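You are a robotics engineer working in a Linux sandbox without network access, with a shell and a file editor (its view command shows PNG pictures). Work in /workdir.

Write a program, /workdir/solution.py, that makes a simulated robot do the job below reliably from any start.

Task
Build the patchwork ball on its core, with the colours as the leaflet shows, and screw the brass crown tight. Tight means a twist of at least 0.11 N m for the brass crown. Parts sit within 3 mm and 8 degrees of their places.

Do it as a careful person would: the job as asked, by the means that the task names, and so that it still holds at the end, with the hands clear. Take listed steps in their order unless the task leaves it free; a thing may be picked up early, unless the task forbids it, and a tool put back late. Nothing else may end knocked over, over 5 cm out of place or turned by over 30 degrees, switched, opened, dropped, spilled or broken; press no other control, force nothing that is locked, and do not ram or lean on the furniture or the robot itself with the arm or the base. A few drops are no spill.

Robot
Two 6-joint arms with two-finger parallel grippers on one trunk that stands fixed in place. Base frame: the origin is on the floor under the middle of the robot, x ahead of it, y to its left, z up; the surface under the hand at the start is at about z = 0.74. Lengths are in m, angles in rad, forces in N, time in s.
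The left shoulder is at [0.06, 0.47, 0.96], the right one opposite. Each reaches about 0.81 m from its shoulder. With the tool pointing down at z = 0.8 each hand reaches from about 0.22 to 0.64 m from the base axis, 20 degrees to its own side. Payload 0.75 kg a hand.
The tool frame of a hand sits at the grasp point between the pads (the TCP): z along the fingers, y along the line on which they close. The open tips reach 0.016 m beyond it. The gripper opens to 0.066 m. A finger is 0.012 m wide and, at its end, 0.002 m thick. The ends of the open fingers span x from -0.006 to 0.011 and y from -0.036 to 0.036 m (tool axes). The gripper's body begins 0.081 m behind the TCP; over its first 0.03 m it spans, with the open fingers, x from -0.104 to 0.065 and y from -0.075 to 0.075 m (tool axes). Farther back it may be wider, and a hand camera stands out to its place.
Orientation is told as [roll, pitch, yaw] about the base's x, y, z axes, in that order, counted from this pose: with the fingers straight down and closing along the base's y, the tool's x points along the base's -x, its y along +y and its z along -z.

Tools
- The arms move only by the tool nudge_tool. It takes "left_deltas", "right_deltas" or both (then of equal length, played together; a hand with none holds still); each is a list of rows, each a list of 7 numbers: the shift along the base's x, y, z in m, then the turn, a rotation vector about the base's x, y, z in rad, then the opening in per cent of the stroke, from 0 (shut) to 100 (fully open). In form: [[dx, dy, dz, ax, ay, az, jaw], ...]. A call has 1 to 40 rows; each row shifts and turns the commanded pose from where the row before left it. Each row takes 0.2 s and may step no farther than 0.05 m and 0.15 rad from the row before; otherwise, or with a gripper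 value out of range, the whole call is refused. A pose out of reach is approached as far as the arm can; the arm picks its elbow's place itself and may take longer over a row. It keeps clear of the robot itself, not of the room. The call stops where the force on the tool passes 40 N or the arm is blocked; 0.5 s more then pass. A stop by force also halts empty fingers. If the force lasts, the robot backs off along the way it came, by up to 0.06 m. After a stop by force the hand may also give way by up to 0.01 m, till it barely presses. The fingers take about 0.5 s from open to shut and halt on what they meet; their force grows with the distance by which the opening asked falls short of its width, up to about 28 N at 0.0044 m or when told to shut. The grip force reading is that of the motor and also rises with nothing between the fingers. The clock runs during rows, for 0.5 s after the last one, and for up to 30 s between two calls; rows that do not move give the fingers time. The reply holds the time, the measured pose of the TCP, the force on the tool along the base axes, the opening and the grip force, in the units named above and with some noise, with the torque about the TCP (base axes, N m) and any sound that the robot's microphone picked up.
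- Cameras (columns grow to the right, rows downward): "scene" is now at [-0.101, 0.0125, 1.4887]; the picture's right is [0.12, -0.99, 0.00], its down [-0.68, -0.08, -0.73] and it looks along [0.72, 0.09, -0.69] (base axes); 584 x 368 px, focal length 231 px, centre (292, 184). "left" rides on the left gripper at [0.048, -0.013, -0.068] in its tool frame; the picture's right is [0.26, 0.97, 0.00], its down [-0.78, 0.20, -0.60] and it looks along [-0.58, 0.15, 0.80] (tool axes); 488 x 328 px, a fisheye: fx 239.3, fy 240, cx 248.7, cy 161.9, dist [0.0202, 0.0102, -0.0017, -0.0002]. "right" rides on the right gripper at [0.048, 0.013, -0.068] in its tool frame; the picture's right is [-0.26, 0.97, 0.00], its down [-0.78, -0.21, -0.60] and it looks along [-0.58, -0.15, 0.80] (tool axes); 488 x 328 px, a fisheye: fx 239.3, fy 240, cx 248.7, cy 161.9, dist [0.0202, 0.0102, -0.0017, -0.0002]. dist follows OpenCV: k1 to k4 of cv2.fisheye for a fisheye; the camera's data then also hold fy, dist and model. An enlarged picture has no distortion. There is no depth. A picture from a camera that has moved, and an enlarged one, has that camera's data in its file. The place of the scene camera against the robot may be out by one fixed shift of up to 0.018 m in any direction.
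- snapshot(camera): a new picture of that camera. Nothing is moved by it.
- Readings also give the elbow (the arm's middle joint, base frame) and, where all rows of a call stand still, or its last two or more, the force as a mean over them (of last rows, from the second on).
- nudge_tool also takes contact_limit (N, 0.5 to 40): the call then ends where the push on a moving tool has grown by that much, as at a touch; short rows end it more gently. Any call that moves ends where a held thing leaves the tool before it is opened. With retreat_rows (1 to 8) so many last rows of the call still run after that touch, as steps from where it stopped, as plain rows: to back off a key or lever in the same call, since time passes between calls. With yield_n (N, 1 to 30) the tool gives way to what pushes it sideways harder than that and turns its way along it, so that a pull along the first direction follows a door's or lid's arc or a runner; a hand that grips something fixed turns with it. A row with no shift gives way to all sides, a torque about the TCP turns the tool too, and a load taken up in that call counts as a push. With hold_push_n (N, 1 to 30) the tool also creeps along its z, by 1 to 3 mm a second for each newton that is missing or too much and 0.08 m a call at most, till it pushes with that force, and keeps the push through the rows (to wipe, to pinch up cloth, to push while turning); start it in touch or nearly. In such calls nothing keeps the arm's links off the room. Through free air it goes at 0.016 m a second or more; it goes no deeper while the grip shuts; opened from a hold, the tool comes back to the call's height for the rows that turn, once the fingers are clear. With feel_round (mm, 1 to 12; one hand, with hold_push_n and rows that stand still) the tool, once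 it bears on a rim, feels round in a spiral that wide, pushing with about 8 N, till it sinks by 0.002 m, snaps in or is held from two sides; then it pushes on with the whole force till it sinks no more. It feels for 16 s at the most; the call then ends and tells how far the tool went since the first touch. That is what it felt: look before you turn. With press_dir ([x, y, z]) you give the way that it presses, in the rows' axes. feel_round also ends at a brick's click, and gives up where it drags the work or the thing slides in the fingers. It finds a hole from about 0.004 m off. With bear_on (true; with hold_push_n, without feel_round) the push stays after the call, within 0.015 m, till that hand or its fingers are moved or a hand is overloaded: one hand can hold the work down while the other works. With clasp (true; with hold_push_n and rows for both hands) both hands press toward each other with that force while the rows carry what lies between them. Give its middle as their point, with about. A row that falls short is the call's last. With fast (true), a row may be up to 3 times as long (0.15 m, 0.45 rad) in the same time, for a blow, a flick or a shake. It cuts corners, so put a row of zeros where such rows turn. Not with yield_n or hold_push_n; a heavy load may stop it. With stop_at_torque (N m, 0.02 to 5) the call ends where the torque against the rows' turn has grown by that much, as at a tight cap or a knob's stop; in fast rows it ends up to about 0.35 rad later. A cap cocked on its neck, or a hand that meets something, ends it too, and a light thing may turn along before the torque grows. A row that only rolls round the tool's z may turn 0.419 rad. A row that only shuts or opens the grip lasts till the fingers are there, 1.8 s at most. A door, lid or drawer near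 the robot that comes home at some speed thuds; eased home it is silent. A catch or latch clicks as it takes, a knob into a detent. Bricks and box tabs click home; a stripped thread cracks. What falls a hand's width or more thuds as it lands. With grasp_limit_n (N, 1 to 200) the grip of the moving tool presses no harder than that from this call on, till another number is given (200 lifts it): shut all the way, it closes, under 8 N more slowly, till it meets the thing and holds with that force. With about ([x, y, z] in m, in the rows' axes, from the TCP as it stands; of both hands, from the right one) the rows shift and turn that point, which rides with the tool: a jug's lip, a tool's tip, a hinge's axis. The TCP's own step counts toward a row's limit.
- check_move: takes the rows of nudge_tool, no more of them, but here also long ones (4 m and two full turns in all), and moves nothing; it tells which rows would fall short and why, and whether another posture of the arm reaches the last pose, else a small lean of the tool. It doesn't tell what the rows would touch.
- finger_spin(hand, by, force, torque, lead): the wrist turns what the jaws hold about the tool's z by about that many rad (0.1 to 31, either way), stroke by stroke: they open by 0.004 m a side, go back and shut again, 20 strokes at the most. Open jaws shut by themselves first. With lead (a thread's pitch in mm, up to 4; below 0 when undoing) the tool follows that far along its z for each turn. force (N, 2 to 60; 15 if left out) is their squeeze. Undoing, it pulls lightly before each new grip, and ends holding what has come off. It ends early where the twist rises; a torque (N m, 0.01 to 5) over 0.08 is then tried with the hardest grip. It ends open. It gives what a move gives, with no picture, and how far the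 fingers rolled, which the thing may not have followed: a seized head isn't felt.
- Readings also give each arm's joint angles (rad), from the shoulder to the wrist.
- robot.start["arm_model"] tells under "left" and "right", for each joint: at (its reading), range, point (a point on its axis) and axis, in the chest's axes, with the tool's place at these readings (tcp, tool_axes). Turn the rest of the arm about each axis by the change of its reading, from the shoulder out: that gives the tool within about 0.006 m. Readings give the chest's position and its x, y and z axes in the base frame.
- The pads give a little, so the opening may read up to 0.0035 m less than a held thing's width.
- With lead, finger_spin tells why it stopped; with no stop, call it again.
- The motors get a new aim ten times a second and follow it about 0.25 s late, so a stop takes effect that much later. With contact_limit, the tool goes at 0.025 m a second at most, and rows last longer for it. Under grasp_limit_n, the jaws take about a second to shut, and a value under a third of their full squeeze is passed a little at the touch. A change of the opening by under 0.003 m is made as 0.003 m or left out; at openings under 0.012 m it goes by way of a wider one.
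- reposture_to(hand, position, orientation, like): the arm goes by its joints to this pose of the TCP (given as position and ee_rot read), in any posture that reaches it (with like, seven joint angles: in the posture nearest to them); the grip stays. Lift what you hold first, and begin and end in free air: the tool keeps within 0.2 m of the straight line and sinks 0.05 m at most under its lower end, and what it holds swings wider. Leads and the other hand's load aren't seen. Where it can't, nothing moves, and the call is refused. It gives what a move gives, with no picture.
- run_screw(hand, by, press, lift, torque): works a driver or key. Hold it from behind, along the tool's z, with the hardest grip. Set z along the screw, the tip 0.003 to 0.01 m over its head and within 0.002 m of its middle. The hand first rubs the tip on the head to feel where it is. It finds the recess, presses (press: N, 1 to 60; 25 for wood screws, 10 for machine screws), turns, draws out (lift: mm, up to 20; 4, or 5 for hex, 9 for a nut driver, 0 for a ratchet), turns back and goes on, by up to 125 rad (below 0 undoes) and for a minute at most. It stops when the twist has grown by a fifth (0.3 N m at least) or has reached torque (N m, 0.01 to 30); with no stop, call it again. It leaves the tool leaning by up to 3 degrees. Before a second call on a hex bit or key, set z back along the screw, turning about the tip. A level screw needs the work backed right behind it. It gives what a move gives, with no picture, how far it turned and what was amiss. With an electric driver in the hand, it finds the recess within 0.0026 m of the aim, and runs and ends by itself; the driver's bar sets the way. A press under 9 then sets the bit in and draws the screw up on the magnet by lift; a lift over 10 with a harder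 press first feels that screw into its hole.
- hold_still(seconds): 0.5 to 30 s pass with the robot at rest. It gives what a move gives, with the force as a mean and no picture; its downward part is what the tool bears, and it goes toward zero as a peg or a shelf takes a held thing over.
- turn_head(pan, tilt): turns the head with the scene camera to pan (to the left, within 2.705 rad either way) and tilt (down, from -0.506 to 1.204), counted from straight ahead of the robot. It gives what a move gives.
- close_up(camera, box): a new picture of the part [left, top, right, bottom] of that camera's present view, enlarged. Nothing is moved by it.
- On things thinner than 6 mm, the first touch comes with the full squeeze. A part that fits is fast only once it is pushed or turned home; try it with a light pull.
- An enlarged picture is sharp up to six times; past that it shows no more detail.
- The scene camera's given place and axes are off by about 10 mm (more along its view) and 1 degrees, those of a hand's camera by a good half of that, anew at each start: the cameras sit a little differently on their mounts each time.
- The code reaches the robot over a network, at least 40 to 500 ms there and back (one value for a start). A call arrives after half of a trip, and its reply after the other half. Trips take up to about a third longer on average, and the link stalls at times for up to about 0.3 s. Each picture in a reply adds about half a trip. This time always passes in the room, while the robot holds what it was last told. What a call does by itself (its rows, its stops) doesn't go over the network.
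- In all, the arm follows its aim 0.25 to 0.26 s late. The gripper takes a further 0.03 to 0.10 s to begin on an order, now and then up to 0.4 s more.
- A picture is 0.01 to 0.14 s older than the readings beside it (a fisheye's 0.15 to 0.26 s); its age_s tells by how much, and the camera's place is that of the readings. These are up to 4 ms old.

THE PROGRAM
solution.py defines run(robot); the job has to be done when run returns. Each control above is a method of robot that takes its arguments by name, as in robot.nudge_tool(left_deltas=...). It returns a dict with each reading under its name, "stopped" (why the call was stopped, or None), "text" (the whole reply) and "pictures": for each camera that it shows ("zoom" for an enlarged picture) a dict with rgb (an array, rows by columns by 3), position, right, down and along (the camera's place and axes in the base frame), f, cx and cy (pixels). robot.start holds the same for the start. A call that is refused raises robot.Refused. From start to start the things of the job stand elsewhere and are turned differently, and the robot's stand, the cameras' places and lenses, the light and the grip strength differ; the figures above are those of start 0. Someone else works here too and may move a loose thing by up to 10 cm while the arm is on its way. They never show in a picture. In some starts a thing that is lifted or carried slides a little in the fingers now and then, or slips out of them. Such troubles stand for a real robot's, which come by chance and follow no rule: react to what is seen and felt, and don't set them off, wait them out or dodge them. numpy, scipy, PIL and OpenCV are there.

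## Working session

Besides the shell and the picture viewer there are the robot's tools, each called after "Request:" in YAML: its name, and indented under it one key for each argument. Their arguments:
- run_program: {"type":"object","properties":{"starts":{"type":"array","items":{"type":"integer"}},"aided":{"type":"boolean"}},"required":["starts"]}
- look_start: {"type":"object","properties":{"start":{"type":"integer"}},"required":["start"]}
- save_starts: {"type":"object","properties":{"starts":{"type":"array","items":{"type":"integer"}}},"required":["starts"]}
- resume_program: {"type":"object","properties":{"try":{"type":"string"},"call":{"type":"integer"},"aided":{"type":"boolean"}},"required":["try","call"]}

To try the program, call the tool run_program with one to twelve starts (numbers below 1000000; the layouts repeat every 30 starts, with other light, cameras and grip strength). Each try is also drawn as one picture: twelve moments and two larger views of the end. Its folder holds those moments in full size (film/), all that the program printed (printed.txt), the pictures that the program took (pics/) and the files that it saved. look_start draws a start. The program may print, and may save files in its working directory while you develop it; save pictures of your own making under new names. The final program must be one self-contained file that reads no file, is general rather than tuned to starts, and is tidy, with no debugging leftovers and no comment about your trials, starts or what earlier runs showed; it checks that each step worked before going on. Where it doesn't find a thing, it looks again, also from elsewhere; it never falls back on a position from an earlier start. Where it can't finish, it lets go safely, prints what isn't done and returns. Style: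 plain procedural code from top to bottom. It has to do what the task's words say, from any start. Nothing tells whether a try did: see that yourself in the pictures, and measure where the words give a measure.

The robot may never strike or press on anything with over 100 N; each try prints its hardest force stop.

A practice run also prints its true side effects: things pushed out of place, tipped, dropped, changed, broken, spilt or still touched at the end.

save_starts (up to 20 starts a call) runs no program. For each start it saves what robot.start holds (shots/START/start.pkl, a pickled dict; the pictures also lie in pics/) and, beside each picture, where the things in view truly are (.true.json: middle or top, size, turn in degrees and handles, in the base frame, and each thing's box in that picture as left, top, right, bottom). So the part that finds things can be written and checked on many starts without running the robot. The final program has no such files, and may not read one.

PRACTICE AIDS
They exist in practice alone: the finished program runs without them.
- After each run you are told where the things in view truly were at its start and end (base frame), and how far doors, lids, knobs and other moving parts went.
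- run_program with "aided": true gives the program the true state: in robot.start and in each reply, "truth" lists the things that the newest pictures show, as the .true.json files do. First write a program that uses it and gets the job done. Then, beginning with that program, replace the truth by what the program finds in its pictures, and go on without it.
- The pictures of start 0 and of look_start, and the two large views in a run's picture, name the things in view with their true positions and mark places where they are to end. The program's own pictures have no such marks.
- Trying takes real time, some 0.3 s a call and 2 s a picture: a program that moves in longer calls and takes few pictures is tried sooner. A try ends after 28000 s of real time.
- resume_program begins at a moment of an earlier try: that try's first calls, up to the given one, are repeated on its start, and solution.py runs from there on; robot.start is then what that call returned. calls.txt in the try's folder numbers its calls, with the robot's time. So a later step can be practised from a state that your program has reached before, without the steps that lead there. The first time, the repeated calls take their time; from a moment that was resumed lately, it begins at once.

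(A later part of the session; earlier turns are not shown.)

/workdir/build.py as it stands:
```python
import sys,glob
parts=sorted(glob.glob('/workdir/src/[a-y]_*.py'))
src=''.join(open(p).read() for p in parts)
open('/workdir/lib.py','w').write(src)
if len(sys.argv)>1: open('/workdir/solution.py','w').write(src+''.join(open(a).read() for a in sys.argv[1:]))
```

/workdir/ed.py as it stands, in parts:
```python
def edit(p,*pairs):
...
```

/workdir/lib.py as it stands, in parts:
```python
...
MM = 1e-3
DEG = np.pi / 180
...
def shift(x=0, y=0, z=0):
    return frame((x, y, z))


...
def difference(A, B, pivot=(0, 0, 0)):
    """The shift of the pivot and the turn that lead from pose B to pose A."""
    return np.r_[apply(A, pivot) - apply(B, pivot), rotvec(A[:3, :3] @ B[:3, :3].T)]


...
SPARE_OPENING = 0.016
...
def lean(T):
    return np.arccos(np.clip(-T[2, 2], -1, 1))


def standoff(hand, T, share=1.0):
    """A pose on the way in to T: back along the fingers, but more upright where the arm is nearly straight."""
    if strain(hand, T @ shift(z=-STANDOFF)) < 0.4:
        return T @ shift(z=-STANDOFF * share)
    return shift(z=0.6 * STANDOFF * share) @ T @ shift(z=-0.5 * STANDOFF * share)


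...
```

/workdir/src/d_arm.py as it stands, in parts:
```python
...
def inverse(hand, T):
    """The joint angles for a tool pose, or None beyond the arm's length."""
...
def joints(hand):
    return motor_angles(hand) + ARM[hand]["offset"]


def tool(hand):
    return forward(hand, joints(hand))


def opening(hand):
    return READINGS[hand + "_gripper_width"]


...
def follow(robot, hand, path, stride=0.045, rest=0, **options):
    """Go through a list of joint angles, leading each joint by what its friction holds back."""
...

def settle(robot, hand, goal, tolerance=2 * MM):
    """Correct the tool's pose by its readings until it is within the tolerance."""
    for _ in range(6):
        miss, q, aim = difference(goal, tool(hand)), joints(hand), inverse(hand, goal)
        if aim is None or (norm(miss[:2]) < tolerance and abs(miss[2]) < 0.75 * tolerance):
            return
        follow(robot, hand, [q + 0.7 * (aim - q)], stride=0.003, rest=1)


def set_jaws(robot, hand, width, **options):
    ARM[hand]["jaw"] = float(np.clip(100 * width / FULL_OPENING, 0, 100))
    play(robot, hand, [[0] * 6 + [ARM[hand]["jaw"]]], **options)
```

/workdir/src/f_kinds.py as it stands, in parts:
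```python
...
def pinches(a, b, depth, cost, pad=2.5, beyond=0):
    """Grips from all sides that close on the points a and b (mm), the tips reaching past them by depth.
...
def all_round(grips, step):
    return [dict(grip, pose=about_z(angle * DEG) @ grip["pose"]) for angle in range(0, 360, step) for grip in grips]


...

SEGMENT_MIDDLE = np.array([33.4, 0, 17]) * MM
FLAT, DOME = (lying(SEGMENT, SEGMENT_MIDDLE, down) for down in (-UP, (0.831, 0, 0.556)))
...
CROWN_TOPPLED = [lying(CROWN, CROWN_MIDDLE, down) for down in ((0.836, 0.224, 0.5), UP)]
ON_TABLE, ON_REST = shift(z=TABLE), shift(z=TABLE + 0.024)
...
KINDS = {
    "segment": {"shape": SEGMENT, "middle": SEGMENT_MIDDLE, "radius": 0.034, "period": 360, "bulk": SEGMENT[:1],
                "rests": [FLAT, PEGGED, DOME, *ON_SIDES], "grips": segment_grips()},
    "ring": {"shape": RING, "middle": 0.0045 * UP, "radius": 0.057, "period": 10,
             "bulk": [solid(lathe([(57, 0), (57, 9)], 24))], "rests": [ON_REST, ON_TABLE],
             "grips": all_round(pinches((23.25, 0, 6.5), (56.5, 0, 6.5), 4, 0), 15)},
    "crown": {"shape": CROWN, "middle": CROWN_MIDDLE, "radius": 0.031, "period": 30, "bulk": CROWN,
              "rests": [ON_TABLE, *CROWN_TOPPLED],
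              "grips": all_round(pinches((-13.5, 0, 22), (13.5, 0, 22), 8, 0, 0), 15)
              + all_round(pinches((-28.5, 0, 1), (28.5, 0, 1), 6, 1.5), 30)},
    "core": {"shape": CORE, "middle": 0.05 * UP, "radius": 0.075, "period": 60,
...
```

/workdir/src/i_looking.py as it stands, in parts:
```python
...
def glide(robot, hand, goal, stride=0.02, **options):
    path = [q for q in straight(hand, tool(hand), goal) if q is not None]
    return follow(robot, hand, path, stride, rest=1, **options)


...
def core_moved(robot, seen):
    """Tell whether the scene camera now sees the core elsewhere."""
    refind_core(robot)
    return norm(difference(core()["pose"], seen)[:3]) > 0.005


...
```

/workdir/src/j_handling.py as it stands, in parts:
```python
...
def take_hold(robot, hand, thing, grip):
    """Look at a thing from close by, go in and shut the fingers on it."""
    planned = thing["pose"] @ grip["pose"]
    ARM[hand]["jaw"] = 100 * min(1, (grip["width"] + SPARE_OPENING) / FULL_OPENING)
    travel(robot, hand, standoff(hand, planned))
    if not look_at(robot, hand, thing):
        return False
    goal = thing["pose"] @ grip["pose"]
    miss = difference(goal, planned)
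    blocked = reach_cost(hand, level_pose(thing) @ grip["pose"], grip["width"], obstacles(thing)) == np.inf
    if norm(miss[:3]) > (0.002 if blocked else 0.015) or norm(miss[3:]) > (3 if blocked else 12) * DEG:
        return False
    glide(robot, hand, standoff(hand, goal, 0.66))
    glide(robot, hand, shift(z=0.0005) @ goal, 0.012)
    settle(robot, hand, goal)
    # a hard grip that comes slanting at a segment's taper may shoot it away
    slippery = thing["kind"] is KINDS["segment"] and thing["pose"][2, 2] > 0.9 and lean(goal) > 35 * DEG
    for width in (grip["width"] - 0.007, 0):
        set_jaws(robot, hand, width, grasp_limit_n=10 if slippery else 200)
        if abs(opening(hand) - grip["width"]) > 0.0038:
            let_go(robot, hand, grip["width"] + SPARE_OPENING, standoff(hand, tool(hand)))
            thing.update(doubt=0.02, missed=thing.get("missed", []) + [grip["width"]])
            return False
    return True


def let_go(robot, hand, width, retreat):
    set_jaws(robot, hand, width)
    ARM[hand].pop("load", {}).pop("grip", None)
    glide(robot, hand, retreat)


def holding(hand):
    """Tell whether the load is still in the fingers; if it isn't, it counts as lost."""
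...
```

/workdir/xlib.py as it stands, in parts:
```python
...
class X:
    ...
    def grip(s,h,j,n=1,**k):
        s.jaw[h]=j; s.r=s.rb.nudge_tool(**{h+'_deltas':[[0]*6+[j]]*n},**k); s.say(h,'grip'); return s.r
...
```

```bash
cd /workdir; grep -h '!!' runs/055_start{14,16,18,20,21,22,28,32,33}/log.txt | cut -c11-110 | sed 's/[0-9]\+/N/g; s/^ *//' | sort | uniq -c | sort -rn | head; cat t6.py; cat sumr.py; cat src/c_vision.py
```

```text
      5 !! nudge_tool [('stopped', 'stopped in row N (left hand): the torque grew by the amount asked; the
      4 !! nudge_tool [('stopped', 'stopped in row N (left hand): the torque grew by the amount asked; the 
      2 !! nudge_tool [('stopped', 'stopped in row N (right hand): the held thing left the tool; the comm
      2 !! nudge_tool [('stopped', 'stopped in row N (left hand): the held thing left the tool; the comma
      1 !! nudge_tool [('stopped', 'stopped in row N (left hand): the held thing left the tool; the command
      1 !! nudge_tool [('stopped', 'stopped in row N (left hand): the held thing left the tool; the comman
from mock import *
for place in [(.42,.15),(.55,-.25),(.68,.1),(.25,-.15)]:
  for rn,rest in zip(('side','top'),CROWN_TOPPLED):
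    out=[]
    for yaw in range(0,360,60 if rn=='side' else 400):
        setup(8); t=next(t for t in THINGS if t['name']=='crown'); THINGS[:]=[core(),t]; core()['pose']=shift(.29,0,TABLE)
        t.update(pose=shift(*place)@about_z(yaw*DEG)@rest,doubt=.004); st=stances_for(t); p=plan_moving(t,st)
        if not p: st=tilted_crown(125*DEG); p=plan_moving(t,st)
        if p:
            c,pose,_=next(ways_to_table(p[0],p[1],free_spots(p[0],t),st,obstacles(t),.001))
            out.append('%s%.0f>%.0f(t%.0f)'%(p[0][0],lean(t['pose']@p[1]['pose'])/DEG,lean(pose@p[1]['pose'])/DEG,np.arccos(pose[2,2])/DEG))
        else: out.append('none')
    print(place,rn,*out,flush=True)
import sys,glob,re
for d in sorted(glob.glob('/workdir/runs/%s*'%sys.argv[1])):
    L=open(d+'/log.txt').read().splitlines(); c=lambda w:sum(w in l for l in L)
    fin=[l for l in L if 'FINAL' in l or 'CRASH' in l]
    print(d.split('/')[-1],'stages',c('CHECKPOINT'),'takes',c('TAKE'),'gripF',c('grip False'),'down',c('SET DOWN'),'thrN',c('threaded None'),'insN',c('INSPECT None'),'press',c('PRESS'),'surv',c('found'),'stops',c('!!'),'moved',c('~~'),open(d+'/printed.txt').read()[-130:].strip())
    for l in fin: print('    ',l[:200])


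# ---------------------------------------------------------------- fitting shapes to pictures

def stated_camera(picture):
    axes = np.c_[picture["right"], picture["down"], picture["along"]]
    return frame(picture["position"], Rotation.from_matrix(axes).as_matrix())


def as_view(picture, eye, screens=()):
    """An undistorted picture with its camera's pose and the (shape, pose) pairs that stand in its way."""
    logs = np.log(picture["rgb"].astype(np.float32) + 12)
    red, green, blue = cv2.split(logs)
    tones = cv2.merge([logs.mean(2), 1.5 * (red - blue), 2.5 * (green - (red + blue) / 2)])
    return {"rgb": picture["rgb"], "tones": tones, "f": picture["f"], "eye": eye, "screens": list(screens),
            "centre": np.array([picture["cx"], picture["cy"]]) - 0.5}


def pixels(view, points):
    """Where points, given in the camera's frame, show."""
    return points[..., :2] / points[..., 2:] * view["f"] + view["centre"]


def hidden(points, eye, shape, owner=None):
    covered = np.zeros(len(points), bool)
    rays = eye - points
    rays /= norm(rays, axis=1)[:, None]
    for k, part in enumerate(shape):
        if part["planes"] is None:
            continue
        to_middle = part["middle"] - points
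        near = ~covered & ((to_middle ** 2).sum(1) - (to_middle * rays).sum(1) ** 2 < part["radius"] ** 2)
        if owner is not None:
            near &= owner != k
        if near.any():
            normals, offsets = part["planes"][:, :3], part["planes"][:, 3]
            slope = rays[near] @ normals.T + 1e-12
            meet = -(points[near] @ normals.T + offsets) / slope
            enter, leave = np.where(slope < 0, meet, -1).max(1), np.where(slope > 0, meet, 9).min(1)
            covered[near] = np.maximum(enter, 0.4 * MM) < leave
    return covered


def outline(view, shape, pose):
    """The visible edge points of a shape: their places, pixels, outward picture normals and weights."""
    T = inv(view["eye"]) @ pose
    eye = inv(T)[:3, 3]
    edges = np.vstack([part["edges"] for part in shape])
    owner = np.concatenate([np.full(len(part["edges"]), k) for k, part in enumerate(shape)])
    rays = eye - edges[:, :3]
    rays /= norm(rays, axis=1)[:, None]
    first, second = (rays * edges[:, 6:9]).sum(1), (rays * edges[:, 9:12]).sum(1)
    border = (first > 0) != (second > 0)
    seen = apply(T, edges[:, :3])
    at = pixels(view, seen)
    keep = border | ((first > 0.1) & (second > 0.1) & (edges[:, 12] > 0))
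    keep &= (seen[:, 2] > 0.01) & (at > 3).all(1) & (at < np.array(view["rgb"].shape[1::-1]) - 4).all(1)
    keep[keep] = ~hidden(edges[keep, :3], eye, shape, owner[keep])
    for screen, place in view["screens"]:
        into = inv(place) @ view["eye"]
        keep[keep] = ~hidden(apply(into, seen[keep]), into[:3, 3], screen)
    edges, seen, at = edges[keep], seen[keep], at[keep]
    along = pixels(view, seen + edges[:, 3:6] @ T[:3, :3].T * 1e-4) - at
    length = norm(along, axis=1) + 1e-12
    across = np.c_[along[:, 1], -along[:, 0]] / length[:, None]
    outward = pixels(view, seen + (edges[:, 6:9] + edges[:, 9:12]) @ T[:3, :3].T * 1e-4) - at
    across *= np.where((across * outward).sum(1) < 0, -1, 1)[:, None]
    return {"points": edges[:, :3], "seen": seen, "at": at, "across": across, "border": border[keep],
            "weight": np.minimum(1, length * seen[:, 2] / view["f"] / 1e-4)}


def profiles(image, line, steps):
    """The image sampled across each outline point."""
    along = np.c_[-line["across"][:, 1], line["across"][:, 0]]
    grids = [(line["at"] + a * along)[:, None] + steps[None, :, None] * line["across"][:, None] for a in (-2, 0, 2)]
    return sum(cv2.remap(image, grid.astype(np.float32), None, cv2.INTER_LINEAR, borderMode=cv2.BORDER_REPLICATE)
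               for grid in grids) / 3


def edge_candidates(view, line, reach, mask):
    """Offsets of the picture's edges across each outline point, and how much each looks like the shape's edge."""
    grain = max(1, reach / 4)
    steps = np.arange(-14, 15) * 0.75 * grain
    if ("blurred", grain) not in view:
        view["blurred", grain] = cv2.GaussianBlur(view["tones"], (0, 0), 0.6 * grain)
    tones = profiles(view["blurred", grain], line, steps)
    strength = norm(tones[:, 2:] - tones[:, :-2], axis=2)
    before, here, after = strength[:, :-2], strength[:, 1:-1], strength[:, 2:]
    fraction = np.clip(0.5 * (after - before) / (2 * here - before - after + 1e-9), -0.5, 0.5)
    likeness = ((here >= after) & (here > before)) * here ** 2 / (here ** 2 + 0.07 ** 2)
    if mask is not None:
        inside = np.pad(profiles(cv2.GaussianBlur(mask, (0, 0), 1.5 * grain), line, steps), ((0, 0), (1, 1)), "edge")
        leaving = np.clip(2 * (inside[:, :-6] - inside[:, 6:]), 0, 1)
        likeness *= np.where(line["border"][:, None], 0.1 + 0.9 * leaving, 0.5)
    return steps[2:-2] + fraction * 0.75 * grain, likeness


def fit(view, shape, pose, prior, spread, pivot, mask=None, reaches=(8, 5, 3, 2, 1.5, 1, 1)):
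    """Draw a pose onto the picture's edges; gives the share of the outline that is confirmed, and the pose."""
    stiffness = 1 / np.array(spread) ** 2
    for reach in reaches:
        line = outline(view, shape, pose)
        if len(line["at"]) < 20:
            return 0.0, pose
        offsets, likeness = edge_candidates(view, line, reach, mask)
        seen, across = line["seen"], line["across"]
        pull = np.c_[across, -(across * seen[:, :2]).sum(1) / seen[:, 2]] * view["f"] / seen[:, 2:]
        pull = pull @ view["eye"][:3, :3].T
        jacobian = np.c_[pull, np.cross(apply(pose, line["points"]) - apply(pose, pivot), pull)]
        strayed, step = difference(pose, prior, pivot), np.zeros(6)
        for _ in range(4):
            votes = likeness * np.exp(-0.5 * ((offsets - (jacobian @ step)[:, None]) / reach) ** 2)
            total = votes.sum(1)
            confidence = total / (total + 0.25)
            weighted = jacobian.T * line["weight"] * confidence / (2.5 * reach) ** 2
            step = np.linalg.solve(weighted @ jacobian + np.diag(stiffness),
                                   weighted @ ((votes * offsets).sum(1) / (total + 1e-9)) - stiffness * strayed)
        pose = displaced(pose, step, pivot)
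    return confidence @ line["weight"] / line["weight"].sum(), pose


def edge_maps(view, scale, mask):
    """For 16 directions, how much each pixel looks like an inner edge and like the shape's border."""
    def slopes(image, blur):
        small = cv2.resize(image, None, fx=1 / scale, fy=1 / scale, interpolation=cv2.INTER_AREA)
        small = cv2.GaussianBlur(small, (0, 0), blur)
        return cv2.Sobel(small, cv2.CV_32F, 1, 0) / 4, cv2.Sobel(small, cv2.CV_32F, 0, 1) / 4

    def widened(image):
        return cv2.dilate(image.astype(np.float32), np.ones((3, 3)))

    right, down = slopes(view["tones"], 0.7)
    mask_slopes = None if mask is None else slopes(mask, 1.2)
    maps = []
    for angle in np.arange(16) * np.pi / 8:
        c, s = np.cos(angle), np.sin(angle)
        across, along = ((right * c + down * s) ** 2).sum(2), ((down * c - right * s) ** 2).sum(2)
        edge = cv2.GaussianBlur(widened(across / (across + 2 * along + 0.12 ** 2)), (0, 0), 0.8)
        if mask is None:
            maps.append((edge, edge))
        else:
            leaving = widened(np.clip(-3 * (mask_slopes[0] * c + mask_slopes[1] * s), 0, 1))
            maps.append((0.5 * edge, edge * (0.15 + 0.85 * leaving)))
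    return np.array(maps)


def slide_to(view, pixel, point):
    """The shift that makes a point show at a pixel: a level one, unless the camera sees it from the side."""
    sight = point - view["eye"][:3, 3]
    ray = view["eye"][:3, :3] @ np.r_[(pixel - view["centre"]) / view["f"], 1]
    normal = UP if abs(sight[2]) > 0.35 * norm(sight) else sight
    return ray * (sight @ normal) / (ray @ normal) - sight


def search(view, shape, poses, reach, pivot, mask=None, keep=4, scale=4):
    """Slide each pose across the picture by up to reach; gives the best-matching ones."""
    to_camera = inv(view["eye"])
    half = int(reach * view["f"] / abs(apply(to_camera @ poses[0], pivot)[2]) / scale) + 1
    if view.get("edge maps", (0,))[0] is not mask:
        view["edge maps"] = mask, edge_maps(view, scale, mask)
    maps = np.pad(view["edge maps"][1], [(0, 0), (0, 0), (half + 1, half + 1), (half + 1, half + 1)], constant_values=0.1)
    found = []
    for pose in poses:
        line = outline(view, shape, pose)
        if len(line["at"]) < 20:
            continue
        some = slice(None, None, max(1, len(line["at"]) // 150))
        cells = np.round((line["at"][some] + 0.5) / scale + 0.5).astype(int)
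        directions = np.round(np.arctan2(line["across"][some, 1], line["across"][some, 0]) * 8 / np.pi).astype(int) % 16
        weights = line["weight"][some].astype(np.float32)
        match = sum(weight * maps[direction, int(border), v:v + 2 * half + 1, u:u + 2 * half + 1]
                    for (u, v), direction, border, weight in zip(cells, directions, line["border"][some], weights))
        match /= weights.sum()
        centre = apply(pose, pivot)
        pixel = pixels(view, apply(to_camera, centre))
        for v, u in zip(*np.nonzero((match == cv2.dilate(match, np.ones((5, 5)))) & (match > 0.85 * match.max()))):
            slide = slide_to(view, pixel + scale * np.array([u - half, v - half]), centre)
            found.append((match[v, u], frame(slide) @ pose))
    return [pose for _, pose in sorted(found, key=score_of, reverse=True)[:keep]]


def score_of(candidate):
    return candidate[0]


def silhouette(view, shape, pose):
    filled = np.zeros(view["rgb"].shape[:2], np.uint8)
    for part in shape:
        if part["planes"] is not None:
            corners = apply(inv(view["eye"]) @ pose, part["corners"])
            corners[:, 2] = np.maximum(corners[:, 2], 0.005)
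            cv2.fillConvexPoly(filled, cv2.convexHull(pixels(view, corners).round().astype(np.int32)), 1)
    return filled


def colour_mask(view, shape, pose, pivot, doubt):
    """How likely each pixel is to belong to a thing, learned from the colours in and around its expected place."""
    free = sum(silhouette(view, *screen) for screen in view["screens"][:1]) == 0
    filled = silhouette(view, shape, pose)
    scale = view["f"] / apply(inv(view["eye"]) @ pose, pivot)[2]
    depth, distance = (cv2.distanceTransform(image, cv2.DIST_L2, 3) / scale for image in (filled, 1 - filled))
    bins = np.clip((cv2.GaussianBlur(view["tones"], (0, 0), 1) - [2, -3, -2.5]) / [0.2, 0.14, 0.1], 0, [19, 47, 39])
    bins = tuple(bins.astype(int).transpose(2, 0, 1))
    densities = []
    for sample in (free & (depth > min(doubt, 0.5 * depth.max())), (distance > doubt) & (distance < doubt + 0.025)):
        counts = np.zeros((20, 48, 40))
        np.add.at(counts, tuple(index[sample] for index in bins), 1 / (sample.sum() + 1))
        densities.append(gaussian_filter(counts, 0.7))
    inside, outside = densities
    return ((inside + 1e-6) / (inside + outside + 2e-6)).astype(np.float32)[bins]
```

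```bash
cd /workdir; cat > /tmp/e.py <<'EOF'
from ed import edit
edit('src/f_kinds.py',
('''SEGMENT_MIDDLE = np.array''','''def crown_grips():
    """By the knob, where the plate isn't in the way, or by the plate's rim."""
    knob = [grip for grip in pinches((-13.5, 0, 22), (13.5, 0, 22), 8, 0, 0) if grip["pose"][2, 2] < 0.3]
    return all_round(knob, 15) + all_round(pinches((-28.5, 0, 1), (28.5, 0, 1), 6, 1.5), 30)


SEGMENT_MIDDLE = np.array'''),
('''              "rests": [ON_TABLE, *CROWN_TOPPLED],
              "grips": all_round(pinches((-13.5, 0, 22), (13.5, 0, 22), 8, 0, 0), 15)
              + all_round(pinches((-28.5, 0, 1), (28.5, 0, 1), 6, 1.5), 30)},''','''              "rests": [ON_TABLE, *CROWN_TOPPLED], "grips": crown_grips()},'''))
edit('src/i_looking.py',('''seen)[:3]) > 0.005''','''seen)[:3]) > 0.008'''))
edit('src/j_handling.py',
(('''    glide(robot, hand, standoff(hand, goal, 0.66))''','''def let_go('''),'''    glide(robot, hand, standoff(hand, goal, 0.66))
    glide(robot, hand, shift(z=0.0005) @ goal, 0.012)
    # a hard grip that comes slanting at a segment's taper may shoot it away
    slippery = thing["kind"] is KINDS["segment"] and thing["pose"][2, 2] > 0.9 and lean(goal) > 35 * DEG
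    if settle(robot, hand, goal) and shut_on(robot, hand, grip["width"], 10 if slippery else 200):
        return True
    let_go(robot, hand, grip["width"] + SPARE_OPENING, standoff(hand, goal))
    thing.update(doubt=0.02, missed=thing.get("missed", []) + [grip["width"]])
    return False


def shut_on(robot, hand, width, force):
    """Shut the fingers in two steps; tell whether they met something of that width."""
    for asked in (width - 0.007, 0):
        set_jaws(robot, hand, asked, grasp_limit_n=force)
        if abs(opening(hand) - width) > 0.0038:
            return False
    return True


'''))
edit('src/d_arm.py',
(('''def settle(''','''def set_jaws('''),'''def settle(robot, hand, goal, tolerance=2 * MM):
    """Correct the tool's pose by its readings until it is within the tolerance; tell whether it came near."""
    for _ in range(6):
        miss, q, aim = difference(goal, tool(hand)), joints(hand), inverse(hand, goal)
        if aim is None or norm(miss[:3]) > 0.015 or (norm(miss[:2]) < tolerance and abs(miss[2]) < 0.75 * tolerance):
            break
        follow(robot, hand, [q + 0.7 * (aim - q)], stride=0.003, rest=1)
    return norm(difference(goal, tool(hand))[:3]) < 0.008


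'''))
EOF
cat ed.py; python3 /tmp/e.py; sed -n 1,48p src/j_handling.py; grep -n -A14 'def settle' src/d_arm.py; grep -h 'settle' runs/05[0-8]_*/log.txt | sed 's/.*settle//' | tr -d '[]' | awk '{m=sqrt($1*$1+$2*$2+$3*$3); e=sqrt($5*$5+$6*$6+$7*$7); print int(m), int(e)}' | sort -n | uniq -c | tail -22
```

```text
def edit(p,*pairs):
    p='/workdir/'+p; s=open(p).read()
    for a,b in pairs:
        if isinstance(a,tuple):
            i=s.index(a[0]); j=s.index(a[1],i) if a[1] else len(s); s=s[:i]+b+s[j:]
        else:
            assert s.count(a)==1,(p,a,s.count(a)); s=s.replace(a,b)
    open(p,'w').write(s)


# ---------------------------------------------------------------- handling things

def take_hold(robot, hand, thing, grip):
    """Look at a thing from close by, go in and shut the fingers on it."""
    planned = thing["pose"] @ grip["pose"]
    ARM[hand]["jaw"] = 100 * min(1, (grip["width"] + SPARE_OPENING) / FULL_OPENING)
    travel(robot, hand, standoff(hand, planned))
    if not look_at(robot, hand, thing):
        return False
    goal = thing["pose"] @ grip["pose"]
    miss = difference(goal, planned)
    blocked = reach_cost(hand, level_pose(thing) @ grip["pose"], grip["width"], obstacles(thing)) == np.inf
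    if norm(miss[:3]) > (0.002 if blocked else 0.015) or norm(miss[3:]) > (3 if blocked else 12) * DEG:
        return False
    glide(robot, hand, standoff(hand, goal, 0.66))
    glide(robot, hand, shift(z=0.0005) @ goal, 0.012)
    # a hard grip that comes slanting at a segment's taper may shoot it away
    slippery = thing["kind"] is KINDS["segment"] and thing["pose"][2, 2] > 0.9 and lean(goal) > 35 * DEG
    if settle(robot, hand, goal) and shut_on(robot, hand, grip["width"], 10 if slippery else 200):
        return True
    let_go(robot, hand, grip["width"] + SPARE_OPENING, standoff(hand, goal))
    thing.update(doubt=0.02, missed=thing.get("missed", []) + [grip["width"]])
    return False


def shut_on(robot, hand, width, force):
    """Shut the fingers in two steps; tell whether they met something of that width."""
    for asked in (width - 0.007, 0):
        set_jaws(robot, hand, asked, grasp_limit_n=force)
        if abs(opening(hand) - width) > 0.0038:
            return False
    return True


def let_go(robot, hand, width, retreat):
    set_jaws(robot, hand, width)
    ARM[hand].pop("load", {}).pop("grip", None)
    glide(robot, hand, retreat)


def holding(hand):
    """Tell whether the load is still in the fingers; if it isn't, it counts as lost."""
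    thing = ARM[hand].get("load")
    if thing and opening(hand) < 0.4 * thing["grip"]["width"]:
        lose(ARM[hand].pop("load"))
    return "load" in ARM[hand]
104:def settle(robot, hand, goal, tolerance=2 * MM):
105-    """Correct the tool's pose by its readings until it is within the tolerance; tell whether it came near."""
106-    for _ in range(6):
107-        miss, q, aim = difference(goal, tool(hand)), joints(hand), inverse(hand, goal)
108-        if aim is None or norm(miss[:3]) > 0.015 or (norm(miss[:2]) < tolerance and abs(miss[2]) < 0.75 * tolerance):
109-            break
110-        follow(robot, hand, [q + 0.7 * (aim - q)], stride=0.003, rest=1)
111-    return norm(difference(goal, tool(hand))[:3]) < 0.008
112-
113-
114-def set_jaws(robot, hand, width, **options):
115-    ARM[hand]["jaw"] = float(np.clip(100 * width / FULL_OPENING, 0, 100))
116-    play(robot, hand, [[0] * 6 + [ARM[hand]["jaw"]]], **options)
     35 3 1
      5 3 2
     13 4 0
     19 4 1
      5 5 0
     14 5 1
      5 6 0
      6 6 1
      1 6 3
      4 7 0
      4 7 1
      1 8 0
      3 8 1
      1 8 6
      1 9 1
      1 10 1
      1 17 16
      1 17 20
      1 18 18
      1 21 22
      2 27 28
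      1 28 30
```

```bash
cd /workdir; export OMP_NUM_THREADS=1; python3 build.py exp/hooks.py exp/x0.py; time timeout 400 python3 t6.py
```

```text
(0.42, 0.15) side l20>61(t40) l20>61(t40) l24>60(t40) l20>61(t40) l24>60(t40) l24>60(t40)
(0.42, 0.15) top l0>55(t125)
(0.55, -0.25) side r14>0(t125) r29>55(t40) r20>61(t40) r25>57(t40) r20>61(t40) r20>61(t40)
(0.55, -0.25) top r0>55(t125)
(0.68, 0.1) side none none l55>28(t40) none none l41>39(t125)
(0.68, 0.1) top l45>10(t125)
(0.25, -0.15) side r20>61(t40) r38>45(t40) r14>0(t125) r14>0(t125) r24>60(t40) r20>61(t40)
(0.25, -0.15) top r0>55(t125)
real	0m20.873s
user	0m20.150s
sys	0m0.530s
```

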